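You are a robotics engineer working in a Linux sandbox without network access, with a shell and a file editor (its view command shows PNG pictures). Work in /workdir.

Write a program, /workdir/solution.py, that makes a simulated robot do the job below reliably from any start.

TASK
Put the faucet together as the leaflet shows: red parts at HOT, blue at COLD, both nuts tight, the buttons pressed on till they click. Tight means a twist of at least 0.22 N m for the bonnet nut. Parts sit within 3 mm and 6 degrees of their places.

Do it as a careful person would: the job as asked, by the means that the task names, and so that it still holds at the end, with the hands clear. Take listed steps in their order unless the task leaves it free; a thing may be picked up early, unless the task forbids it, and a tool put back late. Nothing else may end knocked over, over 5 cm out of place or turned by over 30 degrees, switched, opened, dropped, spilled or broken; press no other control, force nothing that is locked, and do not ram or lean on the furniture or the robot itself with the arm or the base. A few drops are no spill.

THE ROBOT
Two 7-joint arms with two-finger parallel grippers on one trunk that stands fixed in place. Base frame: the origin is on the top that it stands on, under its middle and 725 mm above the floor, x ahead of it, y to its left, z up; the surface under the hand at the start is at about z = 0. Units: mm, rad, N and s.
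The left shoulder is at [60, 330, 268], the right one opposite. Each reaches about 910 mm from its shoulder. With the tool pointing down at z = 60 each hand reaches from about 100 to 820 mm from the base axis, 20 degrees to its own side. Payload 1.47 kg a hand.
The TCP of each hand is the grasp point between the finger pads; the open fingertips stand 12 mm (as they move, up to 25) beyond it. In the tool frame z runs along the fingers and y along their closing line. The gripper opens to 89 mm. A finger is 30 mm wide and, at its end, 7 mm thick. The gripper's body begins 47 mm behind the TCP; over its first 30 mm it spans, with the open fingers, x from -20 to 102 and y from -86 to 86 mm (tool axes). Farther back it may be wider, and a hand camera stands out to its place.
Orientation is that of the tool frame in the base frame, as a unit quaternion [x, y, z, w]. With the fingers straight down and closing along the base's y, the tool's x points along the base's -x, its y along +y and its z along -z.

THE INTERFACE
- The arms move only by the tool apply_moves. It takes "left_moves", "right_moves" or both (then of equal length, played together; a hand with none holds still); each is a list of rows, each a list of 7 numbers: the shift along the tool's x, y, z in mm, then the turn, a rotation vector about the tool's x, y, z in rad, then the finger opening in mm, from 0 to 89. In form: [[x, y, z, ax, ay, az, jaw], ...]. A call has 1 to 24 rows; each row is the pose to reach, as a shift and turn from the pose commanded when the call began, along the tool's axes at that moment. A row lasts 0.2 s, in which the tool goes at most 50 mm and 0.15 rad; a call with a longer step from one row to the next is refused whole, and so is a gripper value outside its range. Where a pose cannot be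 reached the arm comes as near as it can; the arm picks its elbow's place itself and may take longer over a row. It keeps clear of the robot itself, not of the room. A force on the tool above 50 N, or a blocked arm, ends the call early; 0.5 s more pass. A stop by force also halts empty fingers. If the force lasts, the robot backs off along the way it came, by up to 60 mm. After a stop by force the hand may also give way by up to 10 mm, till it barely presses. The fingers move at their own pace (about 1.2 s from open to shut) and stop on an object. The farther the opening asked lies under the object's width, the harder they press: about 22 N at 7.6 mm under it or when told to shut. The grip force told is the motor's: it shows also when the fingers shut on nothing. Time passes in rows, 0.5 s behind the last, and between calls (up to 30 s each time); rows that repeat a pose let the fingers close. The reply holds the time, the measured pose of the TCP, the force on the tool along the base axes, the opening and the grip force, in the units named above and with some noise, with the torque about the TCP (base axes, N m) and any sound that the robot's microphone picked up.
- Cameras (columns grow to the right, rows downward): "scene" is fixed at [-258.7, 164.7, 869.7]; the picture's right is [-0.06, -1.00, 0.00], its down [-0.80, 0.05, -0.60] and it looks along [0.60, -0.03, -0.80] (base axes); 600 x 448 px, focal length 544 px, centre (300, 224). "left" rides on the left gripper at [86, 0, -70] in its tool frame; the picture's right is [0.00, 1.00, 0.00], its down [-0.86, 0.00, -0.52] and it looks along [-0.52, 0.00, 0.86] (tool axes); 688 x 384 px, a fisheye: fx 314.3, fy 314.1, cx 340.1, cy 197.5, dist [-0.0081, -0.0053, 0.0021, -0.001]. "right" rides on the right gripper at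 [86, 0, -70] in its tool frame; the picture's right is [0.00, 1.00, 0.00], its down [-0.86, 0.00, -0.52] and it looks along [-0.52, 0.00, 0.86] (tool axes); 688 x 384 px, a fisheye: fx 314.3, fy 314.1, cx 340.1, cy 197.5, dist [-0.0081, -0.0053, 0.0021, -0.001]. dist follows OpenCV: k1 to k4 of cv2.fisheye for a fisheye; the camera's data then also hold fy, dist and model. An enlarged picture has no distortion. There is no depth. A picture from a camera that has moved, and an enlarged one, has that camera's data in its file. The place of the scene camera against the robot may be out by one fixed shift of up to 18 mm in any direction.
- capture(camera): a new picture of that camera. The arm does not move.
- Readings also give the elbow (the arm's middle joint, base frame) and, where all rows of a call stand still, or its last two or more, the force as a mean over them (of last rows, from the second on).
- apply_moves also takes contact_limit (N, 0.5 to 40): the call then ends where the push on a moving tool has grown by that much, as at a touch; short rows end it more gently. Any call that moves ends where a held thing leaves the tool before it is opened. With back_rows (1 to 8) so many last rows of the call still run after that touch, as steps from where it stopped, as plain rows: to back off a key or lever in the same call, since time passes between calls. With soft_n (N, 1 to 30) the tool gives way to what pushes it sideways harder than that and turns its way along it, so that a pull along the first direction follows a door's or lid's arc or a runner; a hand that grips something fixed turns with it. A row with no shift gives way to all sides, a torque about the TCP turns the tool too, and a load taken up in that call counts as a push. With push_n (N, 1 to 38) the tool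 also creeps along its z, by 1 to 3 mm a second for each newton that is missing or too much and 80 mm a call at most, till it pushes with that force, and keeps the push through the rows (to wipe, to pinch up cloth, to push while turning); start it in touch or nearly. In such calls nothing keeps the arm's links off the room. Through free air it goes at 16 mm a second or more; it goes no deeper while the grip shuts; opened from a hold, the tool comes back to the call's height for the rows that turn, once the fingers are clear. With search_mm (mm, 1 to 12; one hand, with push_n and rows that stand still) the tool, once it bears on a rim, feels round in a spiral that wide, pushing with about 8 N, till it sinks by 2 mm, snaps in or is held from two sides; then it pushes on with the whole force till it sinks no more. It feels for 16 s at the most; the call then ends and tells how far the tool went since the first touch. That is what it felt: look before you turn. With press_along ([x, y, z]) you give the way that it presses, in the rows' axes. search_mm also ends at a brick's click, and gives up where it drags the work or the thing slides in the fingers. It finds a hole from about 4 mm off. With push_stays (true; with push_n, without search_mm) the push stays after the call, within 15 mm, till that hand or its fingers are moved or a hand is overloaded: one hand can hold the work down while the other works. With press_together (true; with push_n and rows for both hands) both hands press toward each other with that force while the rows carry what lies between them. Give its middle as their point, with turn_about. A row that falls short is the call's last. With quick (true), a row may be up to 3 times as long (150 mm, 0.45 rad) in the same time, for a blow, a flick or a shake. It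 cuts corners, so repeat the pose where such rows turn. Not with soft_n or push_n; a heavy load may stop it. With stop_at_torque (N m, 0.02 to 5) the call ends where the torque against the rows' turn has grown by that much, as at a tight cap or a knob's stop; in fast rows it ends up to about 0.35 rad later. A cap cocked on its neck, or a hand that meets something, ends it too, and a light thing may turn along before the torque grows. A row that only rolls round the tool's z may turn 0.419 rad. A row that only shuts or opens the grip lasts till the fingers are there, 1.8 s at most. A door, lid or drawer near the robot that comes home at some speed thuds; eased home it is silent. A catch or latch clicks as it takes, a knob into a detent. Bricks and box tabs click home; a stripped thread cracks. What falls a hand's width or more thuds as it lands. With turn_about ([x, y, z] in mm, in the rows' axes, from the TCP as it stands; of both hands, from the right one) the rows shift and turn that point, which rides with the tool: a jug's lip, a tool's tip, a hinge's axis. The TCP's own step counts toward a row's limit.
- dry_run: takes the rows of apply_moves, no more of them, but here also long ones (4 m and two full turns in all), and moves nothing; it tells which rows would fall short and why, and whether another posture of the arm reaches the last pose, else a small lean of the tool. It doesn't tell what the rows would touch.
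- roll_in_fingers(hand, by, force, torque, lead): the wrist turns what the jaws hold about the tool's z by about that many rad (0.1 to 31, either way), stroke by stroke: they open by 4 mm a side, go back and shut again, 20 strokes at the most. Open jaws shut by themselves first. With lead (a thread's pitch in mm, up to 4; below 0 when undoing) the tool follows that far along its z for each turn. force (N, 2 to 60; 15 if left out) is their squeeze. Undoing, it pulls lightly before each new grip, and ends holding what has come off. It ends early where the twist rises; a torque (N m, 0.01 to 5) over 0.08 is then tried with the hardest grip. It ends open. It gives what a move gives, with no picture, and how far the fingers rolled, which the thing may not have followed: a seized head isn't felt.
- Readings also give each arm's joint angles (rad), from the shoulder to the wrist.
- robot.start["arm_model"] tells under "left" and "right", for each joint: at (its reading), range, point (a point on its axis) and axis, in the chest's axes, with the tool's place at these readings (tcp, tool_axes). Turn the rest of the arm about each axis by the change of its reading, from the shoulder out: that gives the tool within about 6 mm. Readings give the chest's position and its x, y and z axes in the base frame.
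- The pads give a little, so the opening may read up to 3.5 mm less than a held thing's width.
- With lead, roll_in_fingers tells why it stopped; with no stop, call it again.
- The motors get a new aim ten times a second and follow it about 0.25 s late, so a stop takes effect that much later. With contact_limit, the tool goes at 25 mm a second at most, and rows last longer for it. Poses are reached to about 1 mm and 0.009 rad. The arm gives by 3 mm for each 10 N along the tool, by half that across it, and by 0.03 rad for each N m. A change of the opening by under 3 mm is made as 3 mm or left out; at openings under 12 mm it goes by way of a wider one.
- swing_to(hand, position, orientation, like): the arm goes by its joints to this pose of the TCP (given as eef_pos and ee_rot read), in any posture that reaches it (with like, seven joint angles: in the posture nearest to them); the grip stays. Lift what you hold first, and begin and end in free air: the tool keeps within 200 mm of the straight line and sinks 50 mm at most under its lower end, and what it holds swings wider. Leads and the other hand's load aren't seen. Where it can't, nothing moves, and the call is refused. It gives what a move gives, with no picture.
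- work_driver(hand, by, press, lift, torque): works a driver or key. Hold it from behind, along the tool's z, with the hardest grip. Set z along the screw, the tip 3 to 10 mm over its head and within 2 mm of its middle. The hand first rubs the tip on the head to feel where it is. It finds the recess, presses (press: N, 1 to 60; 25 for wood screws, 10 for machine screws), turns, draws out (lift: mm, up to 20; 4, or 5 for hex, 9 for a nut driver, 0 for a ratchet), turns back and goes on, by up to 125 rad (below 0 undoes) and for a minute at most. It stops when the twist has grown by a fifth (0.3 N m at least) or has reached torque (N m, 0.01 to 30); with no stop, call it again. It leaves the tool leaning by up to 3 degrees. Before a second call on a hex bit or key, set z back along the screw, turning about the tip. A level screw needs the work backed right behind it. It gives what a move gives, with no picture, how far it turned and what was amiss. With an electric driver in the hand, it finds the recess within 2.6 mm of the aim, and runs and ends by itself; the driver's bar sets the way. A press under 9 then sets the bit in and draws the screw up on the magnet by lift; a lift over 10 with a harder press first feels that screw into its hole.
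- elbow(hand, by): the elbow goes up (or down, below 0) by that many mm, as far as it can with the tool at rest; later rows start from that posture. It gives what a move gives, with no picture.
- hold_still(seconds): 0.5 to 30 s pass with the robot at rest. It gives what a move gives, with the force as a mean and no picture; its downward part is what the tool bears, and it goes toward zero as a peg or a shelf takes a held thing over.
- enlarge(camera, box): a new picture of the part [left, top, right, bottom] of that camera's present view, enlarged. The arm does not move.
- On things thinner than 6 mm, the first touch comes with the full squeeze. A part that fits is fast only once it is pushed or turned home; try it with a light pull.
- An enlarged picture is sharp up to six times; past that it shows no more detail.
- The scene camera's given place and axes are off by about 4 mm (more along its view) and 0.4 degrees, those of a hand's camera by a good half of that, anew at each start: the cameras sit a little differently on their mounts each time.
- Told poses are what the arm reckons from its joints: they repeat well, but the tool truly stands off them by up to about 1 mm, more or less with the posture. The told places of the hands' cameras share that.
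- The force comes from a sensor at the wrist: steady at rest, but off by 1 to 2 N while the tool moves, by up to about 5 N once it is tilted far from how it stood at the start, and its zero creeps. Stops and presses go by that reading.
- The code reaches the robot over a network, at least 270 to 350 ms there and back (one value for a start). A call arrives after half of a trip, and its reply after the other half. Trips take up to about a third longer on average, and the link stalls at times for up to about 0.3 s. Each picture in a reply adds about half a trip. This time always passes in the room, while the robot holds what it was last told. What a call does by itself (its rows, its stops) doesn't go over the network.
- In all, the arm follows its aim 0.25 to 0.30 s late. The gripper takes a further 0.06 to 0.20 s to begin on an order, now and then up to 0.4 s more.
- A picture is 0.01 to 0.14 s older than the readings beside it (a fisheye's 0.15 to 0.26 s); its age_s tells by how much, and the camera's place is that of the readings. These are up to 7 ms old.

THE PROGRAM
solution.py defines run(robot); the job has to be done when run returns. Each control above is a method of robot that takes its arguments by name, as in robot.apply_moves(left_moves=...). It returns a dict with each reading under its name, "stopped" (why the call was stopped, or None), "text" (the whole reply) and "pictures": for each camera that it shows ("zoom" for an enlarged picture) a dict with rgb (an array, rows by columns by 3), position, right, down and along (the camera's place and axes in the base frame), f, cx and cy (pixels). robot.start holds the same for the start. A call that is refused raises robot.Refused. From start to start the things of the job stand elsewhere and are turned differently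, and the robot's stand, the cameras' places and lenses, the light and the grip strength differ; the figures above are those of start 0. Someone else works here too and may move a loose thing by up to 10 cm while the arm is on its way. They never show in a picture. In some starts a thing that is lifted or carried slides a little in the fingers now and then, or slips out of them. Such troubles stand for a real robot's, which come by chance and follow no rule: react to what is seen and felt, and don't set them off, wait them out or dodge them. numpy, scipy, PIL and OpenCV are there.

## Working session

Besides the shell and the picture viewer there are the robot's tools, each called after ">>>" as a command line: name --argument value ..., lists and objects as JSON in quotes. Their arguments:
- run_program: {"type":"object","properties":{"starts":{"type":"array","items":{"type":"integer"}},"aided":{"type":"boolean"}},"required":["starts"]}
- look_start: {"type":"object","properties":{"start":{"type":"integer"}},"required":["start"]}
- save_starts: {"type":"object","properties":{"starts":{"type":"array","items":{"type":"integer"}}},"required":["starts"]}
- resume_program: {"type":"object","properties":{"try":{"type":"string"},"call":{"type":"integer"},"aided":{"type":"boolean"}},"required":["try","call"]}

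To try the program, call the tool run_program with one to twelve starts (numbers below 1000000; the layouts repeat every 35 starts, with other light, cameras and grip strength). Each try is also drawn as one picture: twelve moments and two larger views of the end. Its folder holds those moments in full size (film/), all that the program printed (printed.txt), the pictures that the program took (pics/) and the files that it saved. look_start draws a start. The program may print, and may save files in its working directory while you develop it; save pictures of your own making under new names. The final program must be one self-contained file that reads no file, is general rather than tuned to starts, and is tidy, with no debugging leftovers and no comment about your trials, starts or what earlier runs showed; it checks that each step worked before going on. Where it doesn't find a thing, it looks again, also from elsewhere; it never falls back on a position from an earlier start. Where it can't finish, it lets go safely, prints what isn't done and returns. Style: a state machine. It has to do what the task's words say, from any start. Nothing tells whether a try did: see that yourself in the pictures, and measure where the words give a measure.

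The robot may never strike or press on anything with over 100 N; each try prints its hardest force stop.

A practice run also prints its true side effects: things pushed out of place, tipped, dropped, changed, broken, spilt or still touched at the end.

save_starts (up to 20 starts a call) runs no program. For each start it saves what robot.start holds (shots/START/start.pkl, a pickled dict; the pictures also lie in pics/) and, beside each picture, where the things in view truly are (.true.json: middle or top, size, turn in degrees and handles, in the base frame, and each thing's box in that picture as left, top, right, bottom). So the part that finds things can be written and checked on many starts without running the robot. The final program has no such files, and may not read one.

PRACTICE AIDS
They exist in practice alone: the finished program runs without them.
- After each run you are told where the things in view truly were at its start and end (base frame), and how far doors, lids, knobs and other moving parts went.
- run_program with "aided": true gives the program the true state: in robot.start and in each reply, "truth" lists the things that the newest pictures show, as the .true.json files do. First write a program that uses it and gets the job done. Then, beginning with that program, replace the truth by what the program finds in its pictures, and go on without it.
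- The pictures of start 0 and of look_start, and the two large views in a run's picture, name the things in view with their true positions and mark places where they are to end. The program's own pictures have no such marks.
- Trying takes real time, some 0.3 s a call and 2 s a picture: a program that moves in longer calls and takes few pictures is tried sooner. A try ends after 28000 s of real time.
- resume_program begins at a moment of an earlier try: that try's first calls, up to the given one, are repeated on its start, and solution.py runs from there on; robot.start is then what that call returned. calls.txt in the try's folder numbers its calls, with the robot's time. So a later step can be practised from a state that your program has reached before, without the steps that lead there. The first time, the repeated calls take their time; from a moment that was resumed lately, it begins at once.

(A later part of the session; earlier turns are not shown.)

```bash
        return Room([*self.bench.solids(), *(arm.foot() for arm in self.arms), *loose, *extra])

    def swing_along(self, arm, goal):
        """Tells whether the arm found a way to the goal."""
        other = self.other(arm)
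        if arm.posture(goal) is None:
            return False
        roadmap, at = Roadmap(arm, self.room(extra=other.solids(other.joints)), goal), 0
        while len(roadmap.barred) < 3:
            path = roadmap.route(at, 20) or roadmap.route(at, 6)
            if path is None:
                break
            for node in path[1:]:
                try:
                    arm.swing(*roadmap.nodes[node])
                except self.robot.Refused:
                    roadmap.barred.add((at, node))
                    break
                at = node
            else:
                return True
        return False

    def parking_places(self, arm, busy):
        """Places at which an arm can wait, those that leave the most room to the busy solids first."""
        room, rival, options = self.room(), Room(busy), []
        for yaw in arm.sign * np.radians([70, 50, 30, 10, -10, -25, 100]):
            place = Pose(at_height(arm.chain.shoulder + 300 * heading(yaw), 420), pointing_down(yaw))
            gap = fits(arm, room, place, 89, 0)
            if gap is not None:
                options.append((min(gap, 60) + min(arm.clearance(rival, arm.posture(place), 89), 100), place))
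        return [place for _, place in sorted(options, key=lambda option: -round(option[0]))]

    def park(self, arm, places):
        """Takes the arm to the first of the places that it can get to, and strikes out those it tried."""
        while places:
            if self.swing_along(arm, places.pop(0)):
                arm.parked = True
                return

    def travel(self, arm, goal):
        other, joints = self.other(arm), arm.posture(goal)
        if joints is None:
            raise Setback(f"the place is out of the {arm.name} arm's reach")
        busy = arm.solids(joints)
        places = self.parking_places(other, busy)
        if not other.parked or other.clearance(Room(busy), other.joints, 89) < 40:
            self.park(other, places)
        for _ in range(3):
            if self.swing_along(arm, goal):
                return
            self.park(other, places)
        raise Setback(f"there is no clear way for the {arm.name} arm")

    def rise(self, arm, height):
        """Lifts the hand straight up till it and its load are at the height, or as far as there is room."""
        low = arm.aim.world(arm.load())[:, 2].min() if arm.held else lowest(arm.aim, arm.width)
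        room = self.room()
        gap = min(2.0, arm.clearance(room, arm.joints, arm.width) - 2)
        for share in (1.0, 0.7, 0.4) if height > low + 3 else ():
            goal = arm.aim.moved(share * (height - low) * UP)
            if all(fits(arm, room, pose, arm.width, gap) is not None for pose in arm.way(goal)):
                arm.go(goal, step=25)
                return

    def vantage(self, place, preferred):
        """An arm and a pose of its tool from which its camera has a wide view of the place, or None."""
        room, options = self.room(), []
        for arm in self.arms:
            outward = bearing(place - arm.chain.shoulder)
            for yaw, lean, distance in itertools.product(outward + around(8), (0.0, 0.3, 0.55), (340, 430)):
                axes = pointing_down(yaw, LOOK_DOWN + lean)
                origin = place - distance * axes @ arm.mount.axes[:, 2] - axes @ arm.mount.origin
                cost = 3 * lean + distance / 200 + 0.1 * abs(wrap(yaw - outward)) + 0.3 * (arm is not preferred)
                options.append((cost + self.trespass(arm, origin) / 20, arm, Pose(origin, axes)))
        options.sort(key=lambda option: option[0])
        return next(((arm, tool) for _, arm, tool in options if fits(arm, room, tool, 89, 30) is not None), None)

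    def trespass(self, arm, point):
        """A cost for working close to the other arm's shoulder."""
        return 0.25 * max(0.0, 280 - apart(point, self.other(arm).chain.shoulder))


# --------------------------------------------------------------------------
# Choosing grips
# --------------------------------------------------------------------------

LOOK_DOWN = math.radians(31.2)
BITE, PLAY = 15.0, 11.0


def lie_of(part):
    """The yaw to which a part's grips refer."""
    return bearing(part.pose.axes[:, 0 if part.level_axis() else 2])


class Grasp:
    """A way to take a part: the hand's yaw against the part, its pitch and its shift across the pads."""

    def __init__(self, arm, part, yaw, pitch, shift):
        self.arm, self.part, self.yaw, self.pitch, self.shift = arm, part, yaw, pitch, shift
        axes = pointing_down(lie_of(part) + yaw, pitch)
        self.width = float(np.ptp(part.pose.world(part.kind.gripped) @ axes[:, 1]))
        self.opening = max(self.width + PLAY, 22.0)
        tips = part.pose.world(part.kind.grip * UP) + BITE * axes[:, 2] + shift * axes[:, 0]
        floor = part.pose.origin[2] + part.kind.floor if part.upright() else part.level + 2
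        lift = max(0.0, floor - tips[2] + 15 * abs(axes[2, 0]))
        self.tool = Pose(tips - max(tip_depth(self.width), tip_depth(self.opening)) * axes[:, 2] + lift * UP, axes)
        self.hover = self.gap = None

    def renewed(self):
        """The like grip on the part as it is now known to lie."""
        yaw = yaw_of(self.tool.axes) - lie_of(self.part)
        if not self.part.level_axis() or self.part.kind.shape.period:
            yaw -= wrap(yaw, QUARTER if self.part.level_axis() else math.pi)
        return Grasp(self.arm, self.part, yaw, self.pitch, self.shift)

    def direct(self):
        """Whether the part can go to its place in this grip."""
        return self.part.kind is ROD or self.part.upright() and self.pitch == 0 and self.shift == 0

    def in_hand(self, tool):
        """The part's pose in the tool's frame once the pads have squared it."""
        pose = tool.inverse().carrying(self.part.pose)
        point, axis = pose.world(self.part.kind.grip * UP), pose.axes[:, 2]
        if abs(axis[1]) < 0.3:
            pose = pose.turned(np.cross(axis, unit(axis * [1, 0, 1])), point)
        if self.part.kind is not HANDLE and not self.part.lettered:
            pose = pose.turned(wrap(bearing(pose.axes[1]), QUARTER) * pose.axes[:, 2], point)
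        return pose.moved([0, -point[1], 0])

    def approach(self, room, least):
        """Finds a straight way in from free air that keeps at least that gap; tells whether there is one."""
        self.hover, self.gap = None, fits(self.arm, room, self.tool, self.opening, least)
        if self.gap is None or lowest(self.tool, self.width) < self.part.level * (self.part.level <= BOARD_TOP) + 1.5:
            return False
        start, self.gap = self.gap, least
        for lean in dict.fromkeys((self.pitch / 2, self.pitch, 0.0, self.pitch + 0.35, self.pitch - 0.35)):
            back, gap = -pointing_down(yaw_of(self.tool.axes), lean)[:, 2], start
            for distance in range(22, 200, 22):
                pose = self.tool.moved(distance * back)
                gap = min(gap, fits(self.arm, room, pose, self.opening, self.gap) or -np.inf)
                if gap <= self.gap:
                    break
                if distance > 150 or distance > 60 and room.distances(pose.world(hand_points(round(self.opening)))).min() > 20:
                    self.hover, self.gap = pose, gap
                    break
            if self.hover is not None and (self.gap > min(start - 1, 6) or self.part.level > 0):
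                break
        return self.hover is not None


def grasps(arm, part):
    yaws = around(2 if not part.level_axis() else 4 if part.kind.shape.period else 24)
    if part.level > BOARD_TOP or part.looks is not part.kind.shape:
        slants = [(0, 0)]
    elif part.upright():
        slants = [*itertools.product((0, 8, -8, 15, -15, 30, -30), (0, 7, -7)), (45, 0), (60, 0)]
    else:
        slants = [(pitch, 0) for pitch in range(-35, 70, 5)]
    return [Grasp(arm, part, yaw, math.radians(pitch), shift) for yaw in yaws for pitch, shift in slants]


def righted(part, closing):
    """The part's axes when turned about the closing line as far toward upright as one grip allows."""
    axes, tilt = part.pose.axes, part.pose.tilt()
    if tilt > 2.4:
        return [turn(side * QUARTER * closing) @ axes for side in (1, -1)]
    return [turn(unit(np.cross(axes[:, 2], UP) + 1e-9) * tilt) @ axes]


class Planner:
    """Finds grips that lead on to the part's place, or to a spot on the table where it can be gripped anew."""

    def __init__(self, mover):
        self.mover, self.bench = mover, mover.bench

    def best_grasp(self, parts, step, busy_arm, least, extra=()):
        """The handiest grip on one of the parts; without a step, one for moving it aside."""
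        options = []
        for part, arm in itertools.product(parts, self.mover.arms):
            room, place = self.mover.room(part, extra), part.pose.origin
            base = 3 * (arm is not busy_arm) + 40 * (not part.upright()) + self.mover.trespass(arm, place)
            base += 0.01 * abs(apart(place, arm.chain.shoulder) - 430)
            for grasp in grasps(arm, part):
                cost = base + 30 * (not grasp.direct()) + 12 * abs(grasp.pitch) + 0.3 * abs(grasp.shift)
                cost += 1.5 * abs(wrap(yaw_of(grasp.tool.axes) - bearing(place - arm.chain.shoulder)))
                cost += sum(20 + 30 * (np.linalg.norm(rotvec(failed.tool.axes.T @ grasp.tool.axes)) < 0.4)
                            for failed in (step.shunned if step else ())
                            if failed.arm is arm and apart(failed.tool.origin, place) < 50)
                options.append((cost, grasp, room))
        best, lowest_cost = None, np.inf
        for cost, grasp, room in sorted(options, key=lambda option: option[0]):
            if cost < lowest_cost and grasp.approach(room, least):
                cost += 40 * math.exp(-grasp.gap / 5)
                if cost < lowest_cost and self.leads_on(grasp, step):
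                    best, lowest_cost = grasp, cost
        note("grasp", best and (best.arm.name, str(best.part), best.tool.origin, np.degrees([yaw_of(best.tool.axes), best.pitch]), best.shift, round(float(best.gap), 1)))  #dev
        return best

    def leads_on(self, grasp, step):
        hold = grasp.arm, grasp.part, grasp.in_hand(grasp.tool), grasp.width
        return (self.placing(*hold, step) if step and grasp.direct() else self.resting_place(*hold)) is not None

    def placing(self, arm, part, in_hand, width, step):
        """The part's pose at its place that suits the arm best, or None."""
        kind, room, options = part.kind, self.mover.room(part), []
        for turned in (0.0, math.pi)[:1 + (part.paint == "red")] if part.lettered else kind.spins:
            goal = Pose(step.place(arm.faucet, kind.rest), spin(arm.faucet.yaw + turned))
            tool = goal.carrying(in_hand.inverse())
            gap = fits(arm, room, tool, width + PLAY, 0.5)
            if gap is not None and fits(arm, room, tool.moved((HOVER - kind.rest) * UP), width, 10) is not None:
                wrist = abs(wrap(yaw_of(tool.axes) - bearing(tool.origin - arm.chain.shoulder)))
                options.append((8 * math.exp(-gap / 5) + (2 if kind is NUT else 0.5) * wrist, goal))
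        return min(options, key=lambda option: option[0])[1] if options else None

    def resting_place(self, arm, part, in_hand, width):
        """The tool's pose that sets the part down on bare table, as near upright as it can, or None."""
        room, places = self.mover.room(part), None
        for axes in righted(part, part.pose.axes @ in_hand.axes[1]):
            tool = part.kind.shape.resting(axes, np.zeros(3)).carrying(in_hand.inverse())
            short = max(0.0, 1.5 - lowest(tool, width))
            if short > 7:
                continue
            places = places or self.bench.free_places(room, arm.chain.shoulder, part.middle())
            for place, change in itertools.product(places, sorted(wrap(around(8)), key=abs)):
                facing = bearing(place - arm.chain.shoulder) - yaw_of(tool.axes)
                turned = tool.turned((facing + change) * UP, np.zeros(3)).moved(place + short * UP)
                if all(fits(arm, room, turned.moved(z * UP), width + PLAY, 12) is not None for z in (0, 60)):
                    return turned
        return None

    def hemmed_in(self, steps):
        """A loose part that the hand could hardly get at once the steps before its own are done, or None."""
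        faucet = self.bench.faucet
        for part in self.bench.loose:
            before = list(itertools.takewhile(lambda step, part=part: not step.takes(part), steps))
            if not part.has_room and 0 < len(before) < len(steps) and apart(part.pose.origin, faucet.origin) < 190:
                part.has_room = True
                solids = [solid for step in before for solid in step.result(faucet).solids(0.5)]
                if self.best_grasp([part], None, None, 5.0, solids) is None:
                    return part
        return None


E
cat > p9_job.py <<'E'
# --------------------------------------------------------------------------
# Taking stock of the loose parts
# --------------------------------------------------------------------------

def locate(part, view, hidden, place, reach):
    """Sets a resting part's pose by an enlarged view; returns the match, or None if the part isn't there."""
    rests = part.looks.rests[part.looks is ROD.shape and part.level <= BOARD_TOP:]
    match = fit_resting(part.looks, part.paint, view, hidden, at_height(place, part.level), rests, reach)
    note("locate", part, match)  #dev
    if not match.credible(part.looks):
        return None
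    part.pose = match.pose
    if part.kind is BUTTON and part.level_axis():
        middle = part.middle()
        yaw = read_letter(view, middle + BUTTON.shape.middle, part.paint)
        part.lettered = yaw is not None
        axes = spin(yaw) if part.lettered else turn([0.0, math.pi, 0.0])
        part.pose = BUTTON.shape.resting(axes, at_height(middle, part.level))
    return match


def identify(bench, arm, wide, pixel, kinds):
    """The part that shows at a pixel of the wide view, or None."""
    places = bench.levels(wide, pixel)
    if not places:
        return None
    long = kinds[0][0] is ROD
    view, hidden = arm.zoom(places[0] + 10 * UP, 90 if long else 62)
    found = []
    for (kind, paint), place in itertools.product(kinds, places):
        part = Part(kind, paint, None, place[2])
        match = locate(part, view, hidden, place, 40 if long else 25)
        if match:
            found.append((match.score + 0.01 * kind.shape.size, part))
    return max(found, key=lambda item: item[0])[1] if found else None


def take_stock(bench, arm, look, feet):
    """Adds the things in the arm's wide view to those that are known."""
    for pixel, kinds, area in bench.spot(look, feet):
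        if bench.knows(look.view, pixel):
            continue
        part = identify(bench, arm, look.view, pixel, kinds) if area < 2400 else None
        if part is None and kinds[0][1] and area > 1000:
            bench.note_stranger(look.view, pixel)
            note("stranger", look.view.on_level(pixel, 40), area)  #dev
        elif part and all(apart(part.middle(), other.middle()) > 14 for other in bench.loose):
            bench.loose.append(part)
            note("found", part, part.middle(), round(math.degrees(part.pose.tilt())), round(area))  #dev


# --------------------------------------------------------------------------
# The job
# --------------------------------------------------------------------------

class Job:
    """Each state does its piece of the work and returns the next state; a Setback leads to recover."""

    STATIONS = ((330, 170, 540), (250, 170, 560), (430, 170, 560))
    PATIENCE = 14
    TORQUE = 0.34

    def __init__(self, robot):
        self.robot = robot
        self.arms = [Arm(robot, "left", 1), Arm(robot, "right", -1)]
        self.bench = self.mover = self.planner = self.steps = None
        self.arm = self.part = self.grasp = self.hint = None
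        self.attempts = 0

    @property
    def step(self):
        return self.steps[0]

    # ---- states that look

    def survey(self):
        """Finds the faucet, the leaflet, the block and the parts from above."""
        looks = [Colours(arm.view(arm.lens)) for arm in self.arms]
        for x, y, z in self.STATIONS:
            left, right = self.arms
            for arm in (right, left) if right.tool.origin[1] > -y and left.tool.origin[1] > y else (left, right):
                axes = pointing_down(math.pi, LOOK_DOWN)
                station = Pose([x, arm.sign * y, z] - axes @ arm.mount.origin, axes)
                arm.swing(station, arm.posture(station))
            looks += [Colours(arm.capture()) for arm in self.arms]
            faucet, hot = find_faucet(looks) or (None, None)
            leaflet = faucet and find_leaflet(looks, faucet)
            block = faucet and find_block(looks, near(faucet.origin, 600) & ~near(faucet.world([*BOARD_MIDDLE, 0]), 120))
            if leaflet and block:
                break
        else:
            raise Setback("the faucet, its leaflet or the block isn't in sight")
        note("survey", faucet.origin, math.degrees(faucet.yaw), hot, block.origin, leaflet.origin)  #dev
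        self.bench = Bench(faucet, leaflet, block, looks)
        self.mover = Mover(self.robot, self.arms, self.bench)
        self.planner = Planner(self.mover)
        sides = ((hot, "HOT"), (-hot, "COLD"))
        self.steps = [Step(kind, *side) for kind in KINDS[:-1] for side in sides] + [Step(ROD, 0, "the middle")]
        self.bench.note_rod()
        for arm, look in zip(self.arms, looks[-2:]):
            take_stock(self.bench, arm, look, [other.foot() for other in self.arms])
        return self.sight_seats

    def sight_seats(self):
        """Each arm finds the seats from several sides, and with them how its camera sits."""
        for arm in self.arms:
            if arm.faucet is None:
                self.arm = arm
                arm.mount_error, arm.faucet = self.seats_by(arm)
                self.bench.faucet = arm.faucet
        self.look_round(lambda: not self.bench.lacks(), self.bench.faucet.origin, 350, 6)
        return self.choose

    def search(self):
        """Looks for the step's part, first where it was last."""
        bench = self.bench
        bench.unseen = bench.open_ground()
        hint = bench.faucet.origin if self.hint is None else self.hint
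        if not self.look_round(lambda: any(map(self.step.takes, bench.loose)), hint, 200, 10):
            self.step.setbacks += 3
            raise Setback(f"the part for the {self.step} isn't in sight")
        return self.choose

    # ---- states that fetch a part

    def choose(self):
        """Picks out the next part and a grip on it."""
        if not self.steps or self.step.setbacks >= self.PATIENCE:
            return self.finish
        least = 1.5 if self.step.setbacks < 3 else -1.5
        hemmed = self.planner.hemmed_in(self.steps)
        self.grasp = hemmed and self.planner.best_grasp([hemmed], None, self.arm, least)
        if self.grasp:
            return self.pick
        parts = [part for part in self.bench.loose if self.step.takes(part)]
        if not parts:
            return self.search
        self.grasp = self.planner.best_grasp(parts, self.step, self.arm, least)
        if self.grasp is None:
            self.forget(parts[0])
            raise Setback(f"there is no way to grip the {parts[0]}")
        return self.pick

    def pick(self):
        """Looks at the part from close by, grips it and lifts it."""
        grasp, step = self.grasp, self.step
        arm, part = self.arm, self.part = grasp.arm, grasp.part
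        wanted = step if step.takes(part) else None
        arm.grip(grasp.opening)
        step.shunned.append(grasp)
        self.mover.travel(arm, grasp.hover)
        step.shunned.pop()
        self.sight_part(arm, part)
        grasp = self.grasp = grasp.renewed()
        least = min(1.5, self.grasp_margin())
        if not grasp.approach(self.mover.room(part), least) or not self.planner.leads_on(grasp, wanted):
            raise Setback(f"the {part} needs another grip")
        arm.grip(grasp.opening)
        way = arm.way(grasp.tool, 5, grasp.hover)
        reached = arm.follow(arm.way(way[1]) + way[2:] + [grasp.tool], contact_limit=6)
        self.forget(part)
        if not reached:
            step.shunned.append(grasp)
            arm.go(grasp.hover)
            raise Setback(f"the hand didn't get down to the {part}")
        tool = arm.tool
        arm.grip(0)
        if not -4.5 < arm.width - grasp.width < 4 and not (part.kind is CARTRIDGE and 5 < arm.width < 12):
            arm.grip(grasp.opening)
            arm.go(grasp.hover)
            raise Setback(f"the fingers didn't close on the {part}")
        arm.held, arm.held_width, arm.in_hand, self.attempts = part, arm.width, grasp.in_hand(tool), 0
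        if part.looks is not part.kind.shape:
            part.looks, self.bench.rod_in_sleeve = part.kind.shape, False
        arm.go(grasp.hover, step=15)
        self.mover.rise(arm, HOVER)
        return self.insert if wanted and grasp.direct() else self.set_down

    def set_down(self):
        """Puts the held part upright on a free spot, to be gripped anew."""
        arm, part = self.arm, self.part
        self.inspect(arm)
        tool = self.planner.resting_place(arm, part, arm.in_hand, arm.width)
        if tool is None:
            raise Setback(f"there is no place to set the {part} down")
        self.mover.travel(arm, tool.moved(60 * UP))
        arm.follow([tool.moved(z * UP) for z in (35, 20, 14, 11, 8, 6, 4, 2, 0, -1)], contact_limit=3)
        pose, part.level = arm.tool.carrying(arm.in_hand), 0.0
        part.pose = part.kind.shape.resting(pose.axes, at_height(pose.world(part.kind.shape.middle), 0))
        arm.let_go()
        arm.go(arm.aim.moved(70 * UP), step=20)
        self.bench.loose.append(part)
        self.step.setbacks += 0.5
        return self.choose

    # ---- states that fit a part

    def insert(self):
        """Lowers the held part into or onto its place."""
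        arm, kind = self.arm, self.step.kind
        self.attempts += 1
        self.line_up(arm)
        self.inspect(arm)
        tool = self.line_up(arm)
        entry = kind.entry - kind.rest
        heights = {*(entry + np.array([16, 12, 8, 5, 2.5, 0, -2, -4])), *np.arange(-5, 10, 2.0), *np.arange(9, entry, 3.5)}
        arm.go(tool.moved((entry + 20) * UP))
        arm.follow([tool.moved(z * UP) for z in sorted(heights, reverse=True)], contact_limit=4)
        note("excess", self.excess())  #dev
        arm.heard = ""
        if self.excess() > 1.5:
            arm.push(8, search_mm=4)
            note("excess after search", self.excess())  #dev
            if self.excess() < entry - 2:
                arm.go(Pose(arm.aim.origin, tool.axes), contact_limit=6)
        if self.excess() > {NUT: 3.0, BUTTON: 2.0}.get(kind, 10.0):
            raise Setback(f"the {self.step} doesn't go down")
        self.part.pose = Pose(self.step.place(arm.faucet, kind.home), tool.axes @ arm.in_hand.axes)
        return {NUT: self.tighten, BUTTON: self.click}.get(kind, self.check)

    def tighten(self):
        """Runs the nut down its thread and twists it tight."""
        arm = self.arm
        arm.push(4, rows=2)
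        centred = Pose(self.step.place(arm.faucet, NUT.rest + NUT.floor + tip_depth(arm.width)), pointing_down(yaw_of(arm.aim.axes)))
        if np.linalg.norm(centred.origin - arm.tool.origin) > 2 or arm.aim.tilt() < math.pi - 0.03:
            arm.let_go()
            arm.go(centred, step=3, contact_limit=6)
        top, turned = arm.tool.origin[2], 0.0
        for _ in range(3):
            rolled, tight = arm.screw(24, self.TORQUE)
            turned += rolled
            if tight:
                break
        note("turned", turned, tight, top - arm.tool.origin[2])  #dev
        if not tight:
            raise Setback(f"the {self.step} doesn't get tight")
        return self.check

    def click(self):
        """Presses the button on."""
        arm = self.arm
        for force in (9, 13):
            if "snap" not in arm.heard:
                arm.push(force, rows=4)
        note("heard", arm.heard)  #dev
        return self.check

    def check(self):
        """Lets go, looks at the part in its place and feels its height."""
        arm, step, part = self.arm, self.step, self.part
        kind = step.kind
        if arm.held:
            arm.let_go()
        self.mover.rise(arm, kind.home + kind.shape.height + 45)
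        view, hidden = arm.zoom(part.middle(), kind.shape.size + 14)
        log_truth(arm, part, part.pose)  #dev
        match = fit_placed(kind.shape, part.paint, view, hidden, part.pose)
        excess = self.feel_top(arm)
        note("check", part, match, match.pose.origin - part.pose.origin, np.degrees(rotvec(match.pose.axes @ part.pose.axes.T)), "felt", excess)  #dev
        if kind is BUTTON and excess is not None and abs(excess) < 5:
            for force in (12, 20):
                if "snap" not in arm.heard:
                    arm.push(force, rows=4)
        self.mover.rise(arm, HOVER)
        if excess is None or excess < -4:
            self.hint = part.middle()
            raise Setback(f"the {step} isn't there")
        if excess > 2:
            part.pose, part.level = part.pose.moved(excess * UP), kind.home + excess
            self.bench.loose.append(part)
            raise Setback(f"the {step} sits {excess:.1f} mm high")
        self.bench.placed.append(part)
        self.steps.pop(0)
        self.hint = None
        return self.choose

    # ---- states for trouble and for the end

    def recover(self, setback):
        """Gets the hand into free air and takes the step up again."""
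        print(f"Setback: {setback}.")
        if not self.steps:
            return self.finish
        self.step.setbacks += 1
        if self.step.setbacks >= self.PATIENCE:
            return self.finish
        arm = self.arm
        if isinstance(setback, Dropped):
            self.hint, arm.held = arm.tool.origin, None
        if arm and arm.held:
            self.mover.rise(arm, HOVER)
            return self.insert if 0 < self.attempts < 3 else self.set_down
        if arm:
            self.mover.rise(arm, 100)
        return self.choose if all(arm.faucet for arm in self.arms) else self.sight_seats

    def finish(self):
        """Takes the hands clear and tells what is left to do."""
        for arm in self.arms if self.bench else ():
            other = self.mover.other(arm)
            try:
                if not arm.parked:
                    self.mover.park(arm, self.mover.parking_places(arm, other.solids(other.joints)))
            except Setback as setback:
                print(f"The {arm.name} arm stays where it is: {setback}.")
        if self.steps == []:
            print("The faucet is put together.")
        else:
            print("Not done:", ", ".join(map(str, self.steps or ["the whole faucet"])))

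    # ---- pieces of the states

    def grasp_margin(self):
        return 1.5 if self.step.setbacks < 3 else -1.5

    def forget(self, part):
        self.bench.loose.remove(part)
        self.hint = part.middle()

    def seats_by(self, arm):
        """The error in the mount of the arm's camera, and the faucet's frame as that arm finds it."""
        faucet, room, sightings = self.bench.faucet, self.mover.room(), []
        outward = bearing(faucet.origin - arm.chain.shoulder)
        for yaw, height in ((135, 230), (45, 190), (-45, 230), (-135, 190), (-90, 230), (0, 190), (90, 230), (150, 190)):
            tool = Pose(faucet.world([0, 0, height]), pointing_down(outward + arm.sign * math.radians(yaw)))
            if fits(arm, room, tool, 89, 15) is None:
                continue
            self.mover.travel(arm, tool)
            picture = arm.enlarge(faucet.world([0, 0, SEAT_TOP]), 78)
            view = arm.view(picture)
            for side in (1, -1):
                bore = find_bore(view, faucet.world([0, side * SEAT_OFFSET, SEAT_TOP]), faucet.yaw)
                if bore is not None:
                    sightings.append((picture, arm.tool.axes, side, view.project(bore)))
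            found = len(sightings) >= 7 and calibrate(sightings, faucet)
            if found:
                return found
        raise Setback(f"the {arm.name} camera doesn't make out the seats")

    def look_round(self, content, hint, spread, looks):
        """Looks at unseen ground round the hint till content() holds."""
        bench = self.bench
        for _ in range(looks):
            place = None if content() else bench.next_sight(hint, spread)
            if place is None:
                break
            arm, tool = self.mover.vantage(place, self.arm) or (None, None)
            if arm:
                self.arm = arm
                self.mover.travel(arm, tool)
                arm.grip(89)
                look = Colours(arm.capture())
                block = bench.rod_in_sleeve and ROD in bench.lacks() and find_block([look], near(bench.block.origin, 150))
                if block:
                    bench.block = block
                    bench.note_rod()
                take_stock(bench, arm, look, [other.foot() for other in self.arms])
        return content()

    def sight_part(self, arm, part):
        """Renews the pose of the part that the hand hovers over."""
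        before = part.pose
        view, hidden = arm.zoom(part.middle(), part.kind.shape.size + 22)
        if not locate(part, view, hidden, part.middle(), 18):
            self.forget(part)
            raise Setback(f"the {part} is no longer where it was")
        if abs(part.pose.tilt() - before.tilt()) > 0.5:
            raise Setback(f"the {part} lies otherwise than it seemed")

    def inspect(self, arm):
        """Sees how the part sits in the fingers."""
        part, expected = arm.held, arm.tool.carrying(arm.in_hand)
        shape = part.kind.shape
        view, hidden = arm.zoom(expected.world(shape.middle), shape.size + 14)
        log_truth(arm, part, expected)  #dev
        match, _ = fit_held(shape, part.paint, view, hidden, arm.tool, arm.width, expected)
        part.pose = match.pose if match.support > 0.5 else expected
        yaw = read_letter(view, part.pose.world(shape.height * UP), part.paint) if part.lettered and part.upright() else None
        if yaw is not None:
            part.pose = part.pose.turned(wrap(yaw - lie_of(part), math.pi) * UP, part.pose.origin)
        arm.in_hand = arm.tool.inverse().carrying(part.pose)

    def line_up(self, arm):
        """Brings the held part over its place; returns the tool's pose that puts it there."""
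        goal = self.planner.placing(arm, arm.held, arm.in_hand, arm.width, self.step)
        if goal is None:
            self.attempts = 0
            raise Setback(f"the hand has no room at the {self.step}")
        tool = goal.carrying(arm.in_hand.inverse())
        hover = tool.moved((HOVER - self.step.kind.rest) * UP)
        if np.linalg.norm(hover.origin - arm.aim.origin) > 25 or np.linalg.norm(rotvec(hover.axes.T @ arm.aim.axes)) > 0.3:
            self.mover.travel(arm, hover)
        return tool

    def excess(self):
        """How far the held part is above the height at which it should come to rest."""
        return self.arm.tool.carrying(self.arm.in_hand).origin[2] - self.step.kind.rest

    def feel_top(self, arm):
        """How far the top of the step's part is above its due height, or None if the fingertips meet nothing."""
        kind = self.step.kind
        arm.grip(kind.straddle)
        height = kind.home + kind.shape.height + tip_depth(arm.width)
        tool = Pose(self.step.place(arm.faucet, height), pointing_down(yaw_of(arm.aim.axes)))
        arm.go(tool.moved(42 * UP))
        met = not arm.follow([tool.moved(z * UP) for z in (*range(37, 9, -5), *range(8, -6, -2))], contact_limit=3)
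        return arm.tool.origin[2] - height if met else None


def run(robot):
    job = Job(robot)
    log_start(job)  #dev
    state = job.survey
    while state:
        note("STATE", getattr(state, "__name__", ""), job.steps and job.step)  #dev
        try:
            state = state()
        except (Setback, robot.Refused) as setback:
            note("SETBACK", setback)  #dev
            state = functools.partial(job.recover, setback)
E
python3 - <<'E'
from ed import *
edit('p7_bench.py','    def lacks(self):','''    def note_rod(self):
        looks = SHAPES["rod in sleeve"]
        pose = looks.resting(np.eye(3), self.block.world([*BLOCK_ROD, BLOCK_TOP]))
        self.loose.append(Part(ROD, None, pose, BLOCK_TOP, sleeved=True))

    def lacks(self):''')
edit('p6_arm.py','    def push(self, force','''    def let_go(self):
        self.held = None
        self.grip(max(self.width + PLAY, 22.0))

    def push(self, force''')
edit('p9_job.py',"        least = 1.5 if self.step.setbacks < 3 else -1.5\n        hemmed","        least = self.grasp_margin()\n        hemmed",
"        least = min(1.5, self.grasp_margin())\n        if not grasp.approach(self.mover.room(part), least)","        if not grasp.approach(self.mover.room(part), self.grasp_margin() - 1)")
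between('t_plan.py','class J(Job):','def go(','''class J(Job):
    def survey(s):
        looks=[Colours(v) for v in survey_views(s.k)]
        for arm in s.arms:
            axes=pointing_down(math.pi,LOOK_DOWN); st=Pose([330,arm.sign*170,540]-axes@arm.mount.origin,axes); arm.swing(st,arm.posture(st))
        F,hot=find_faucet(looks); Lf=find_leaflet(looks,F); B=find_block(looks,near(F.origin,600)&~near(F.world([25,0,0]),120))
        s.bench=Bench(F,Lf,B,looks); sides=((hot,'HOT'),(-hot,'COLD')); s.mover=Mover(s.robot,s.arms,s.bench); s.planner=Planner(s.mover)
        s.steps=[Step(kind,*side) for kind in KINDS[:-1] for side in sides]+[Step(ROD,0,'the middle')]; s.bench.note_rod()
        for t in truth(s.k):
            n=t['name'].split(); kind=NAMES.get(n[-1])
            if kind and kind is not ROD:
                ax=spin(math.radians(t['yaw'])) if not t['tilt'] else spin(math.radians(-55))@turn([0,math.radians(t['tilt']),0])
                p=Part(kind,n[0] if n[0] in('red','blue') else None,kind.shape.resting(ax,at_height(t['centre'],0))); p.lettered=kind is BUTTON; s.bench.loose.append(p)
        return s.sight_seats
    def seats_by(s,arm):
        F=s.bench.faucet; out=bearing(F.origin-arm.chain.shoulder)
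        for yaw,h in ((135,230),(45,190),(-45,230),(-135,190)):
            tool=Pose(F.world([0,0,h]),pointing_down(out+arm.sign*math.radians(yaw)))
            if fits(arm,s.mover.room(),tool,89,15) is None: print('   calib pose bad',arm.name,yaw)
            else: s.mover.travel(arm,tool)
        return np.zeros(6),F
    def sight_part(s,*a): pass
    def inspect(s,arm): arm.held.pose=arm.tool.carrying(arm.in_hand)
    def excess(s): return 0
    def check(s):
        s.arm.held and s.arm.let_go(); s.mover.rise(s.arm,HOVER); s.bench.placed.append(s.part); s.steps.pop(0); return s.choose
    def search(s): return s.finish
    def pick(s):
        g=s.grasp; s.out.append('%s%s%s(%.0f)'%(g.arm.name[0].upper(),g.part.kind.name[0],'' if g.direct() else ' p%.0f s%.0f'%(math.degrees(g.pitch),g.shift),g.gap)); return Job.pick(s)
''')
edit('t_plan.py',"s.job.step.place(arm.faucet,0))<3: g=g.moved(3*UP)","s.job.step.place(arm.faucet,0))<3 and len(rows)>5: g=g.moved(5*UP)")
E
export OMP_NUM_THREADS=1; (timeout 550 python3 t_plan.py 0 1 2 3 4 5 6 7 8 9 > /tmp/p1.txt 2>&1 &) ; timeout 550 python3 t_plan.py 10 11 12 13 14 15 16 17 18 19 > /tmp/p2.txt 2>&1; sleep 10; cat /tmp/p1.txt /tmp/p2.txt | grep -v 'put together'| cut -c1-250 | head -60
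```

```text
(no output)
```

```bash
cd /workdir/dev; ls -la; wc -l p*.py; cat /tmp/p1.txt | head -30; cat /tmp/p2.txt | head; ps aux | grep python | head
```

```text
total 240
drwxr-xr-x 3 agent agent  4096 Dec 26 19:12 .
drwxr-xr-x 7 agent agent  4096 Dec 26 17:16 ..
-rw-r--r-- 1 agent agent  4492 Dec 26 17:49 base0.py
-rw-r--r-- 1 agent agent   507 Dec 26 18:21 build.py
-rw-r--r-- 1 agent agent  1776 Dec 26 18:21 devlog.py
-rw-r--r-- 1 agent agent   983 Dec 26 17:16 e1.py
-rw-r--r-- 1 agent agent  1098 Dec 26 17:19 e2.py
-rw-r--r-- 1 agent agent  2176 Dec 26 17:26 e3.py
-rw-r--r-- 1 agent agent   366 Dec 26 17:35 e4.py
-rw-r--r-- 1 agent agent  1271 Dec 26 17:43 e5.py
-rw-r--r-- 1 agent agent  1841 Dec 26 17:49 e6.py
-rw-r--r-- 1 agent agent   349 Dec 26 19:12 ed.py
-rw-r--r-- 1 agent agent  3055 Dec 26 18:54 lib.py
drwxr-xr-x 2 agent agent  4096 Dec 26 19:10 old
-rw-r--r-- 1 agent agent  7010 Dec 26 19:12 p1_geom.py
-rw-r--r-- 1 agent agent  2263 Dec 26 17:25 p2_kin.py
-rw-r--r-- 1 agent agent  6979 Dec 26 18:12 p3_survey.py
-rw-r--r-- 1 agent agent 18211 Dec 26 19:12 p4_parts.py
-rw-r--r-- 1 agent agent  4852 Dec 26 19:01 p5_room.py
-rw-r--r-- 1 agent agent  8683 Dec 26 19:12 p6_arm.py
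-rw-r--r-- 1 agent agent 10230 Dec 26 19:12 p7_bench.py
-rw-r--r-- 1 agent agent 17737 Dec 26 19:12 p8_plan.py
-rw-r--r-- 1 agent agent 19465 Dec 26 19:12 p9_job.py
-rw-r--r-- 1 agent agent  2442 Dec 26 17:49 s19.py
-rw-r--r-- 1 agent agent   554 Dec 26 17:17 sheet.py
-rw-r--r-- 1 agent agent  1390 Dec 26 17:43 t_cal.py
-rw-r--r-- 1 agent agent  4500 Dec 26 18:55 t_dims.py
-rw-r--r-- 1 agent agent   336 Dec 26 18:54 t_dist.py
-rw-r--r-- 1 agent agent  1027 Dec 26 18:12 t_fit0.py
-rw-r--r-- 1 agent agent   390 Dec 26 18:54 t_h.py
-rw-r--r-- 1 agent agent  1339 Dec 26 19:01 t_map.py
-rw-r--r-- 1 agent agent  4359 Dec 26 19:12 t_plan.py
-rw-r--r-- 1 agent agent   765 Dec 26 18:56 t_strange.py
-rw-r--r-- 1 agent agent   696 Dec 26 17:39 t_survey.py
-rw-r--r-- 1 agent agent  1038 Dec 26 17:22 util.py
-rw-r--r-- 1 agent agent  2106 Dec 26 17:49 x_common.py
-rw-r--r-- 1 agent agent  1084 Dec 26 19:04 x_ref.py
  202 p1_geom.py
   45 p2_kin.py
  153 p3_survey.py
  341 p4_parts.py
  103 p5_room.py
  178 p6_arm.py
  193 p7_bench.py
  334 p8_plan.py
  420 p9_job.py
 1969 total
agent     3526  0.0  0.0   4320  2628 ?        S    19:22   0:00 grep python
```

```bash
cd /workdir/dev; cat p1_geom.py p2_kin.py
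```

```text
import copy
import functools
import heapq
import itertools
import math
import re

import cv2
import numpy as np
from scipy import ndimage
from scipy.optimize import least_squares
from scipy.spatial.transform import Rotation

# --------------------------------------------------------------------------
# Sizes of the things (mm). The faucet's frame lies between its seats, x along the spout.
# --------------------------------------------------------------------------

BOARD_TOP, BOARD_HALF, BOARD_MIDDLE = 40.0, (75.0, 115.0), (25.0, 0.0)
LABEL_AHEAD, LABEL_HALF = 52.0, (12.0, 26.0)
SEAT_OFFSET, SEAT_TOP, SEAT_BORE = 50.8, 80.2, 10.5
ROD_BEHIND, TUBE_TOP = -17.0, 92.0
THREAD_LEAD = 1.5
BLOCK_TOP, BLOCK_HALF, BLOCK_HOLE, BLOCK_ROD = 24.0, (70.0, 55.0), (40.0, -27.0), (0.0, 30.0)
LEAFLET_HALF, LEAFLET_TOP, LEAFLET_LEAN = (96.5, 210.0), 265.0, 134.0

# --------------------------------------------------------------------------
# Geometry (mm and rad; base frame unless told otherwise)
# --------------------------------------------------------------------------

UP = np.array([0.0, 0.0, 1.0])
QUARTER = math.pi / 2


def wrap(angle, period=2 * math.pi):
    return (angle + period / 2) % period - period / 2


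def turn(vector):
    """The rotation matrix of a rotation vector."""
    return cv2.Rodrigues(np.asarray(vector, float))[0]


def rotvec(matrix):
    return Rotation.from_matrix(matrix).as_rotvec()


def spin(angle):
    return turn([0.0, 0.0, angle])


def heading(angle):
    return np.array([math.cos(angle), math.sin(angle), 0.0])


def bearing(vector):
    return math.atan2(vector[1], vector[0])


def unit(vector):
    return vector / np.linalg.norm(vector, axis=-1, keepdims=True)


def at_height(point, z):
    return np.array([point[0], point[1], z], float)


def apart(a, b):
    """The level distance between two points."""
    return math.hypot(a[0] - b[0], a[1] - b[1])


def pointing_down(yaw, pitch=0.0):
    """Tool axes with the camera's side toward yaw; pitch swings the tips that way."""
    return spin(yaw) @ np.diag([1.0, -1.0, -1.0]) @ turn([0.0, pitch, 0.0])


def yaw_of(axes):
    return bearing(axes[:, 1]) + QUARTER


def circle(radius, z, angles):
    angles = np.asarray(angles, float)
    return np.column_stack([radius * np.cos(angles), radius * np.sin(angles),
                            np.full(len(angles), float(z))])


def around(count):
    return np.arange(count) * 2 * math.pi / count


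class Pose:
    """A place and a set of axes (the columns of a matrix)."""

    def __init__(self, origin, axes):
        self.origin, self.axes = np.array(origin, float), np.array(axes, float)

    def world(self, points):
        return self.origin + np.asarray(points, float) @ self.axes.T

    def local(self, points):
        return (np.asarray(points, float) - self.origin) @ self.axes

    def carrying(self, inner):
        return Pose(self.world(inner.origin), self.axes @ inner.axes)

    def inverse(self):
        return Pose(-self.origin @ self.axes, self.axes.T)

    def moved(self, shift):
        return Pose(self.origin + shift, self.axes)

    def turned(self, vector, about):
        rotation = turn(vector)
        return Pose(about + rotation @ (self.origin - about), rotation @ self.axes)

    def tilt(self):
        return math.acos(np.clip(self.axes[2, 2], -1, 1))


class Frame(Pose):
    """The place and yaw of a thing that stands level."""

    def __init__(self, origin, yaw):
        super().__init__(origin, spin(yaw))
        self.yaw = float(yaw)

    def local_grid(self):
        x, y = np.meshgrid(GRID_X - self.origin[0], GRID_Y - self.origin[1], indexing="ij")
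        return x * self.axes[0, 0] + y * self.axes[1, 0], x * self.axes[0, 1] + y * self.axes[1, 1]


class View:
    """A picture with its camera's pose and lens."""

    def __init__(self, picture, position=None, axes=None):
        self.rgb = np.asarray(picture["rgb"])
        self.position = np.array(picture["position"] if position is None else position, float)
        self.axes = camera_axes(picture) if axes is None else axes
        self.focal = np.array([picture["f"], picture.get("fy", picture["f"])], float)
        self.centre = np.array([picture["cx"], picture["cy"]], float) - 0.5
        self.bend = picture["dist"] if picture.get("model") == "fisheye" else None
        self.size = np.array(self.rgb.shape[1::-1])

    def reduced(self, factor):
        small = copy.copy(self)
        small.size = self.size // factor
        small.rgb = cv2.resize(self.rgb, tuple(small.size.tolist()), interpolation=cv2.INTER_AREA)
        small.focal, small.centre = self.focal / factor, (self.centre + 0.5) / factor - 0.5
        return small

    def _stretch(self, angle):
        return 1 + sum(k * angle ** (2 * i + 2) for i, k in enumerate(self.bend))

    def project(self, points):
        local = (np.asarray(points, float) - self.position) @ self.axes
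        side, depth = local[..., :2], local[..., 2:]
        if self.bend is None:
            return self.centre + self.focal * side / np.maximum(depth, 1e-3)
        radius = np.linalg.norm(side, axis=-1, keepdims=True) + 1e-9
        angle = np.arctan2(radius, depth)
        return self.centre + self.focal * side / radius * angle * self._stretch(np.minimum(angle, 1.4))

    def rays(self, pixels):
        side = (np.asarray(pixels, float) - self.centre) / self.focal
        if self.bend is None:
            depth = np.ones(side.shape[:-1] + (1,))
        else:
            radius = np.linalg.norm(side, axis=-1, keepdims=True) + 1e-9
            angle = radius
            for _ in range(4):
                angle = radius / self._stretch(angle)
            side, depth = side / radius * np.sin(angle), np.cos(angle)
        return unit(np.concatenate([side, depth], -1)) @ self.axes.T

    def on_level(self, pixels, z):
        """Where the rays of these pixels meet the level plane at height z."""
        rays = self.rays(pixels)
        return self.position + rays * (z - self.position[2]) / np.minimum(rays[..., 2:], -0.02)

    def shows(self, pixels, margin=0.0):
        return np.all((pixels >= margin) & (pixels <= self.size - 1 - margin), axis=-1)

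    def scale(self, point):
        """Pixels to the mm at a point."""
        offset = np.asarray(point, float) - self.position
        return self.focal[0] / (offset @ self.axes[:, 2] if self.bend is None else np.linalg.norm(offset))


def camera_axes(picture):
    axes = np.column_stack([picture[key] for key in ("right", "down", "along")])
    return Rotation.from_matrix(axes).as_matrix()


def sample(image, pixels):
    """The image's values at pixel positions of any shape."""
    flat = np.asarray(pixels, np.float32).reshape(-1, 2)
    count = len(flat)
    flat = np.resize(flat, (count // 1024 + 1, 1024, 2))
    values = cv2.remap(image, flat, None, cv2.INTER_LINEAR, borderMode=cv2.BORDER_REPLICATE)
    return values.reshape((-1,) + image.shape[2:])[:count].reshape(np.shape(pixels)[:-1] + image.shape[2:])


class Chain:
    """An arm's kinematics, for judging reach and posture."""

    def __init__(self, model, chest, shoulder_sign):
        self.zero = np.array(model["at"], float)
        self.limits = np.array(model["range"], float)
        self.points = np.array(model["point"], float) + chest
        self.axes = unit(np.array(model["axis"], float))
        self.tcp = np.array(model["tcp"], float) + chest
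        self.tool = Rotation.from_matrix(np.array(model["tool_axes"], float).T).as_matrix()
        self.shoulder = self.points[0]
        self.sign = shoulder_sign

    def forward(self, joints):
        """The joints' points and axes, the TCP and the tool's axes."""
        rotation, shift = np.eye(3), np.zeros(3)
        points, axes = np.empty((7, 3)), np.empty((7, 3))
        for i in range(7):
            points[i], axes[i] = rotation @ self.points[i] + shift, rotation @ self.axes[i]
            rotation = rotation @ turn(self.axes[i] * (joints[i] - self.zero[i]))
            shift = points[i] - rotation @ self.points[i]
        return points, axes, rotation @ self.tcp + shift, rotation @ self.tool

    def posture(self, position, tool, seed=None):
        """Elbow-up joint angles that reach the pose with some range to spare, or None."""
        if seed is None:
            outward = bearing(position - self.shoulder)
            seed = [-self.sign * outward, 0.0, 0.0, 2.1, 0.0, 1.0,
                    self.sign * wrap(yaw_of(tool) - outward)]
        joints = np.array(seed, float)
        free = [0, 1, 3, 4, 5, 6]
        for _ in range(40):
            points, axes, tcp, now = self.forward(joints)
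            error = np.concatenate([position - tcp, 200 * cv2.Rodrigues(tool @ now.T)[0].ravel()])
            if np.abs(error).max() < 0.3:
                break
            jacobian = np.hstack([np.cross(axes, tcp - points), 200 * axes])[free].T
            step = jacobian.T @ np.linalg.solve(jacobian @ jacobian.T + 25 * np.eye(6), error)
            joints[free] += step * min(1.0, 0.4 / np.abs(step).max())
        else:
            return None
        spare = np.minimum(joints - self.limits[:, 0], self.limits[:, 1] - joints)
        return joints if spare.min() > 0.06 and spare[6] > 0.2 and joints[3] > 0.62 else None
```

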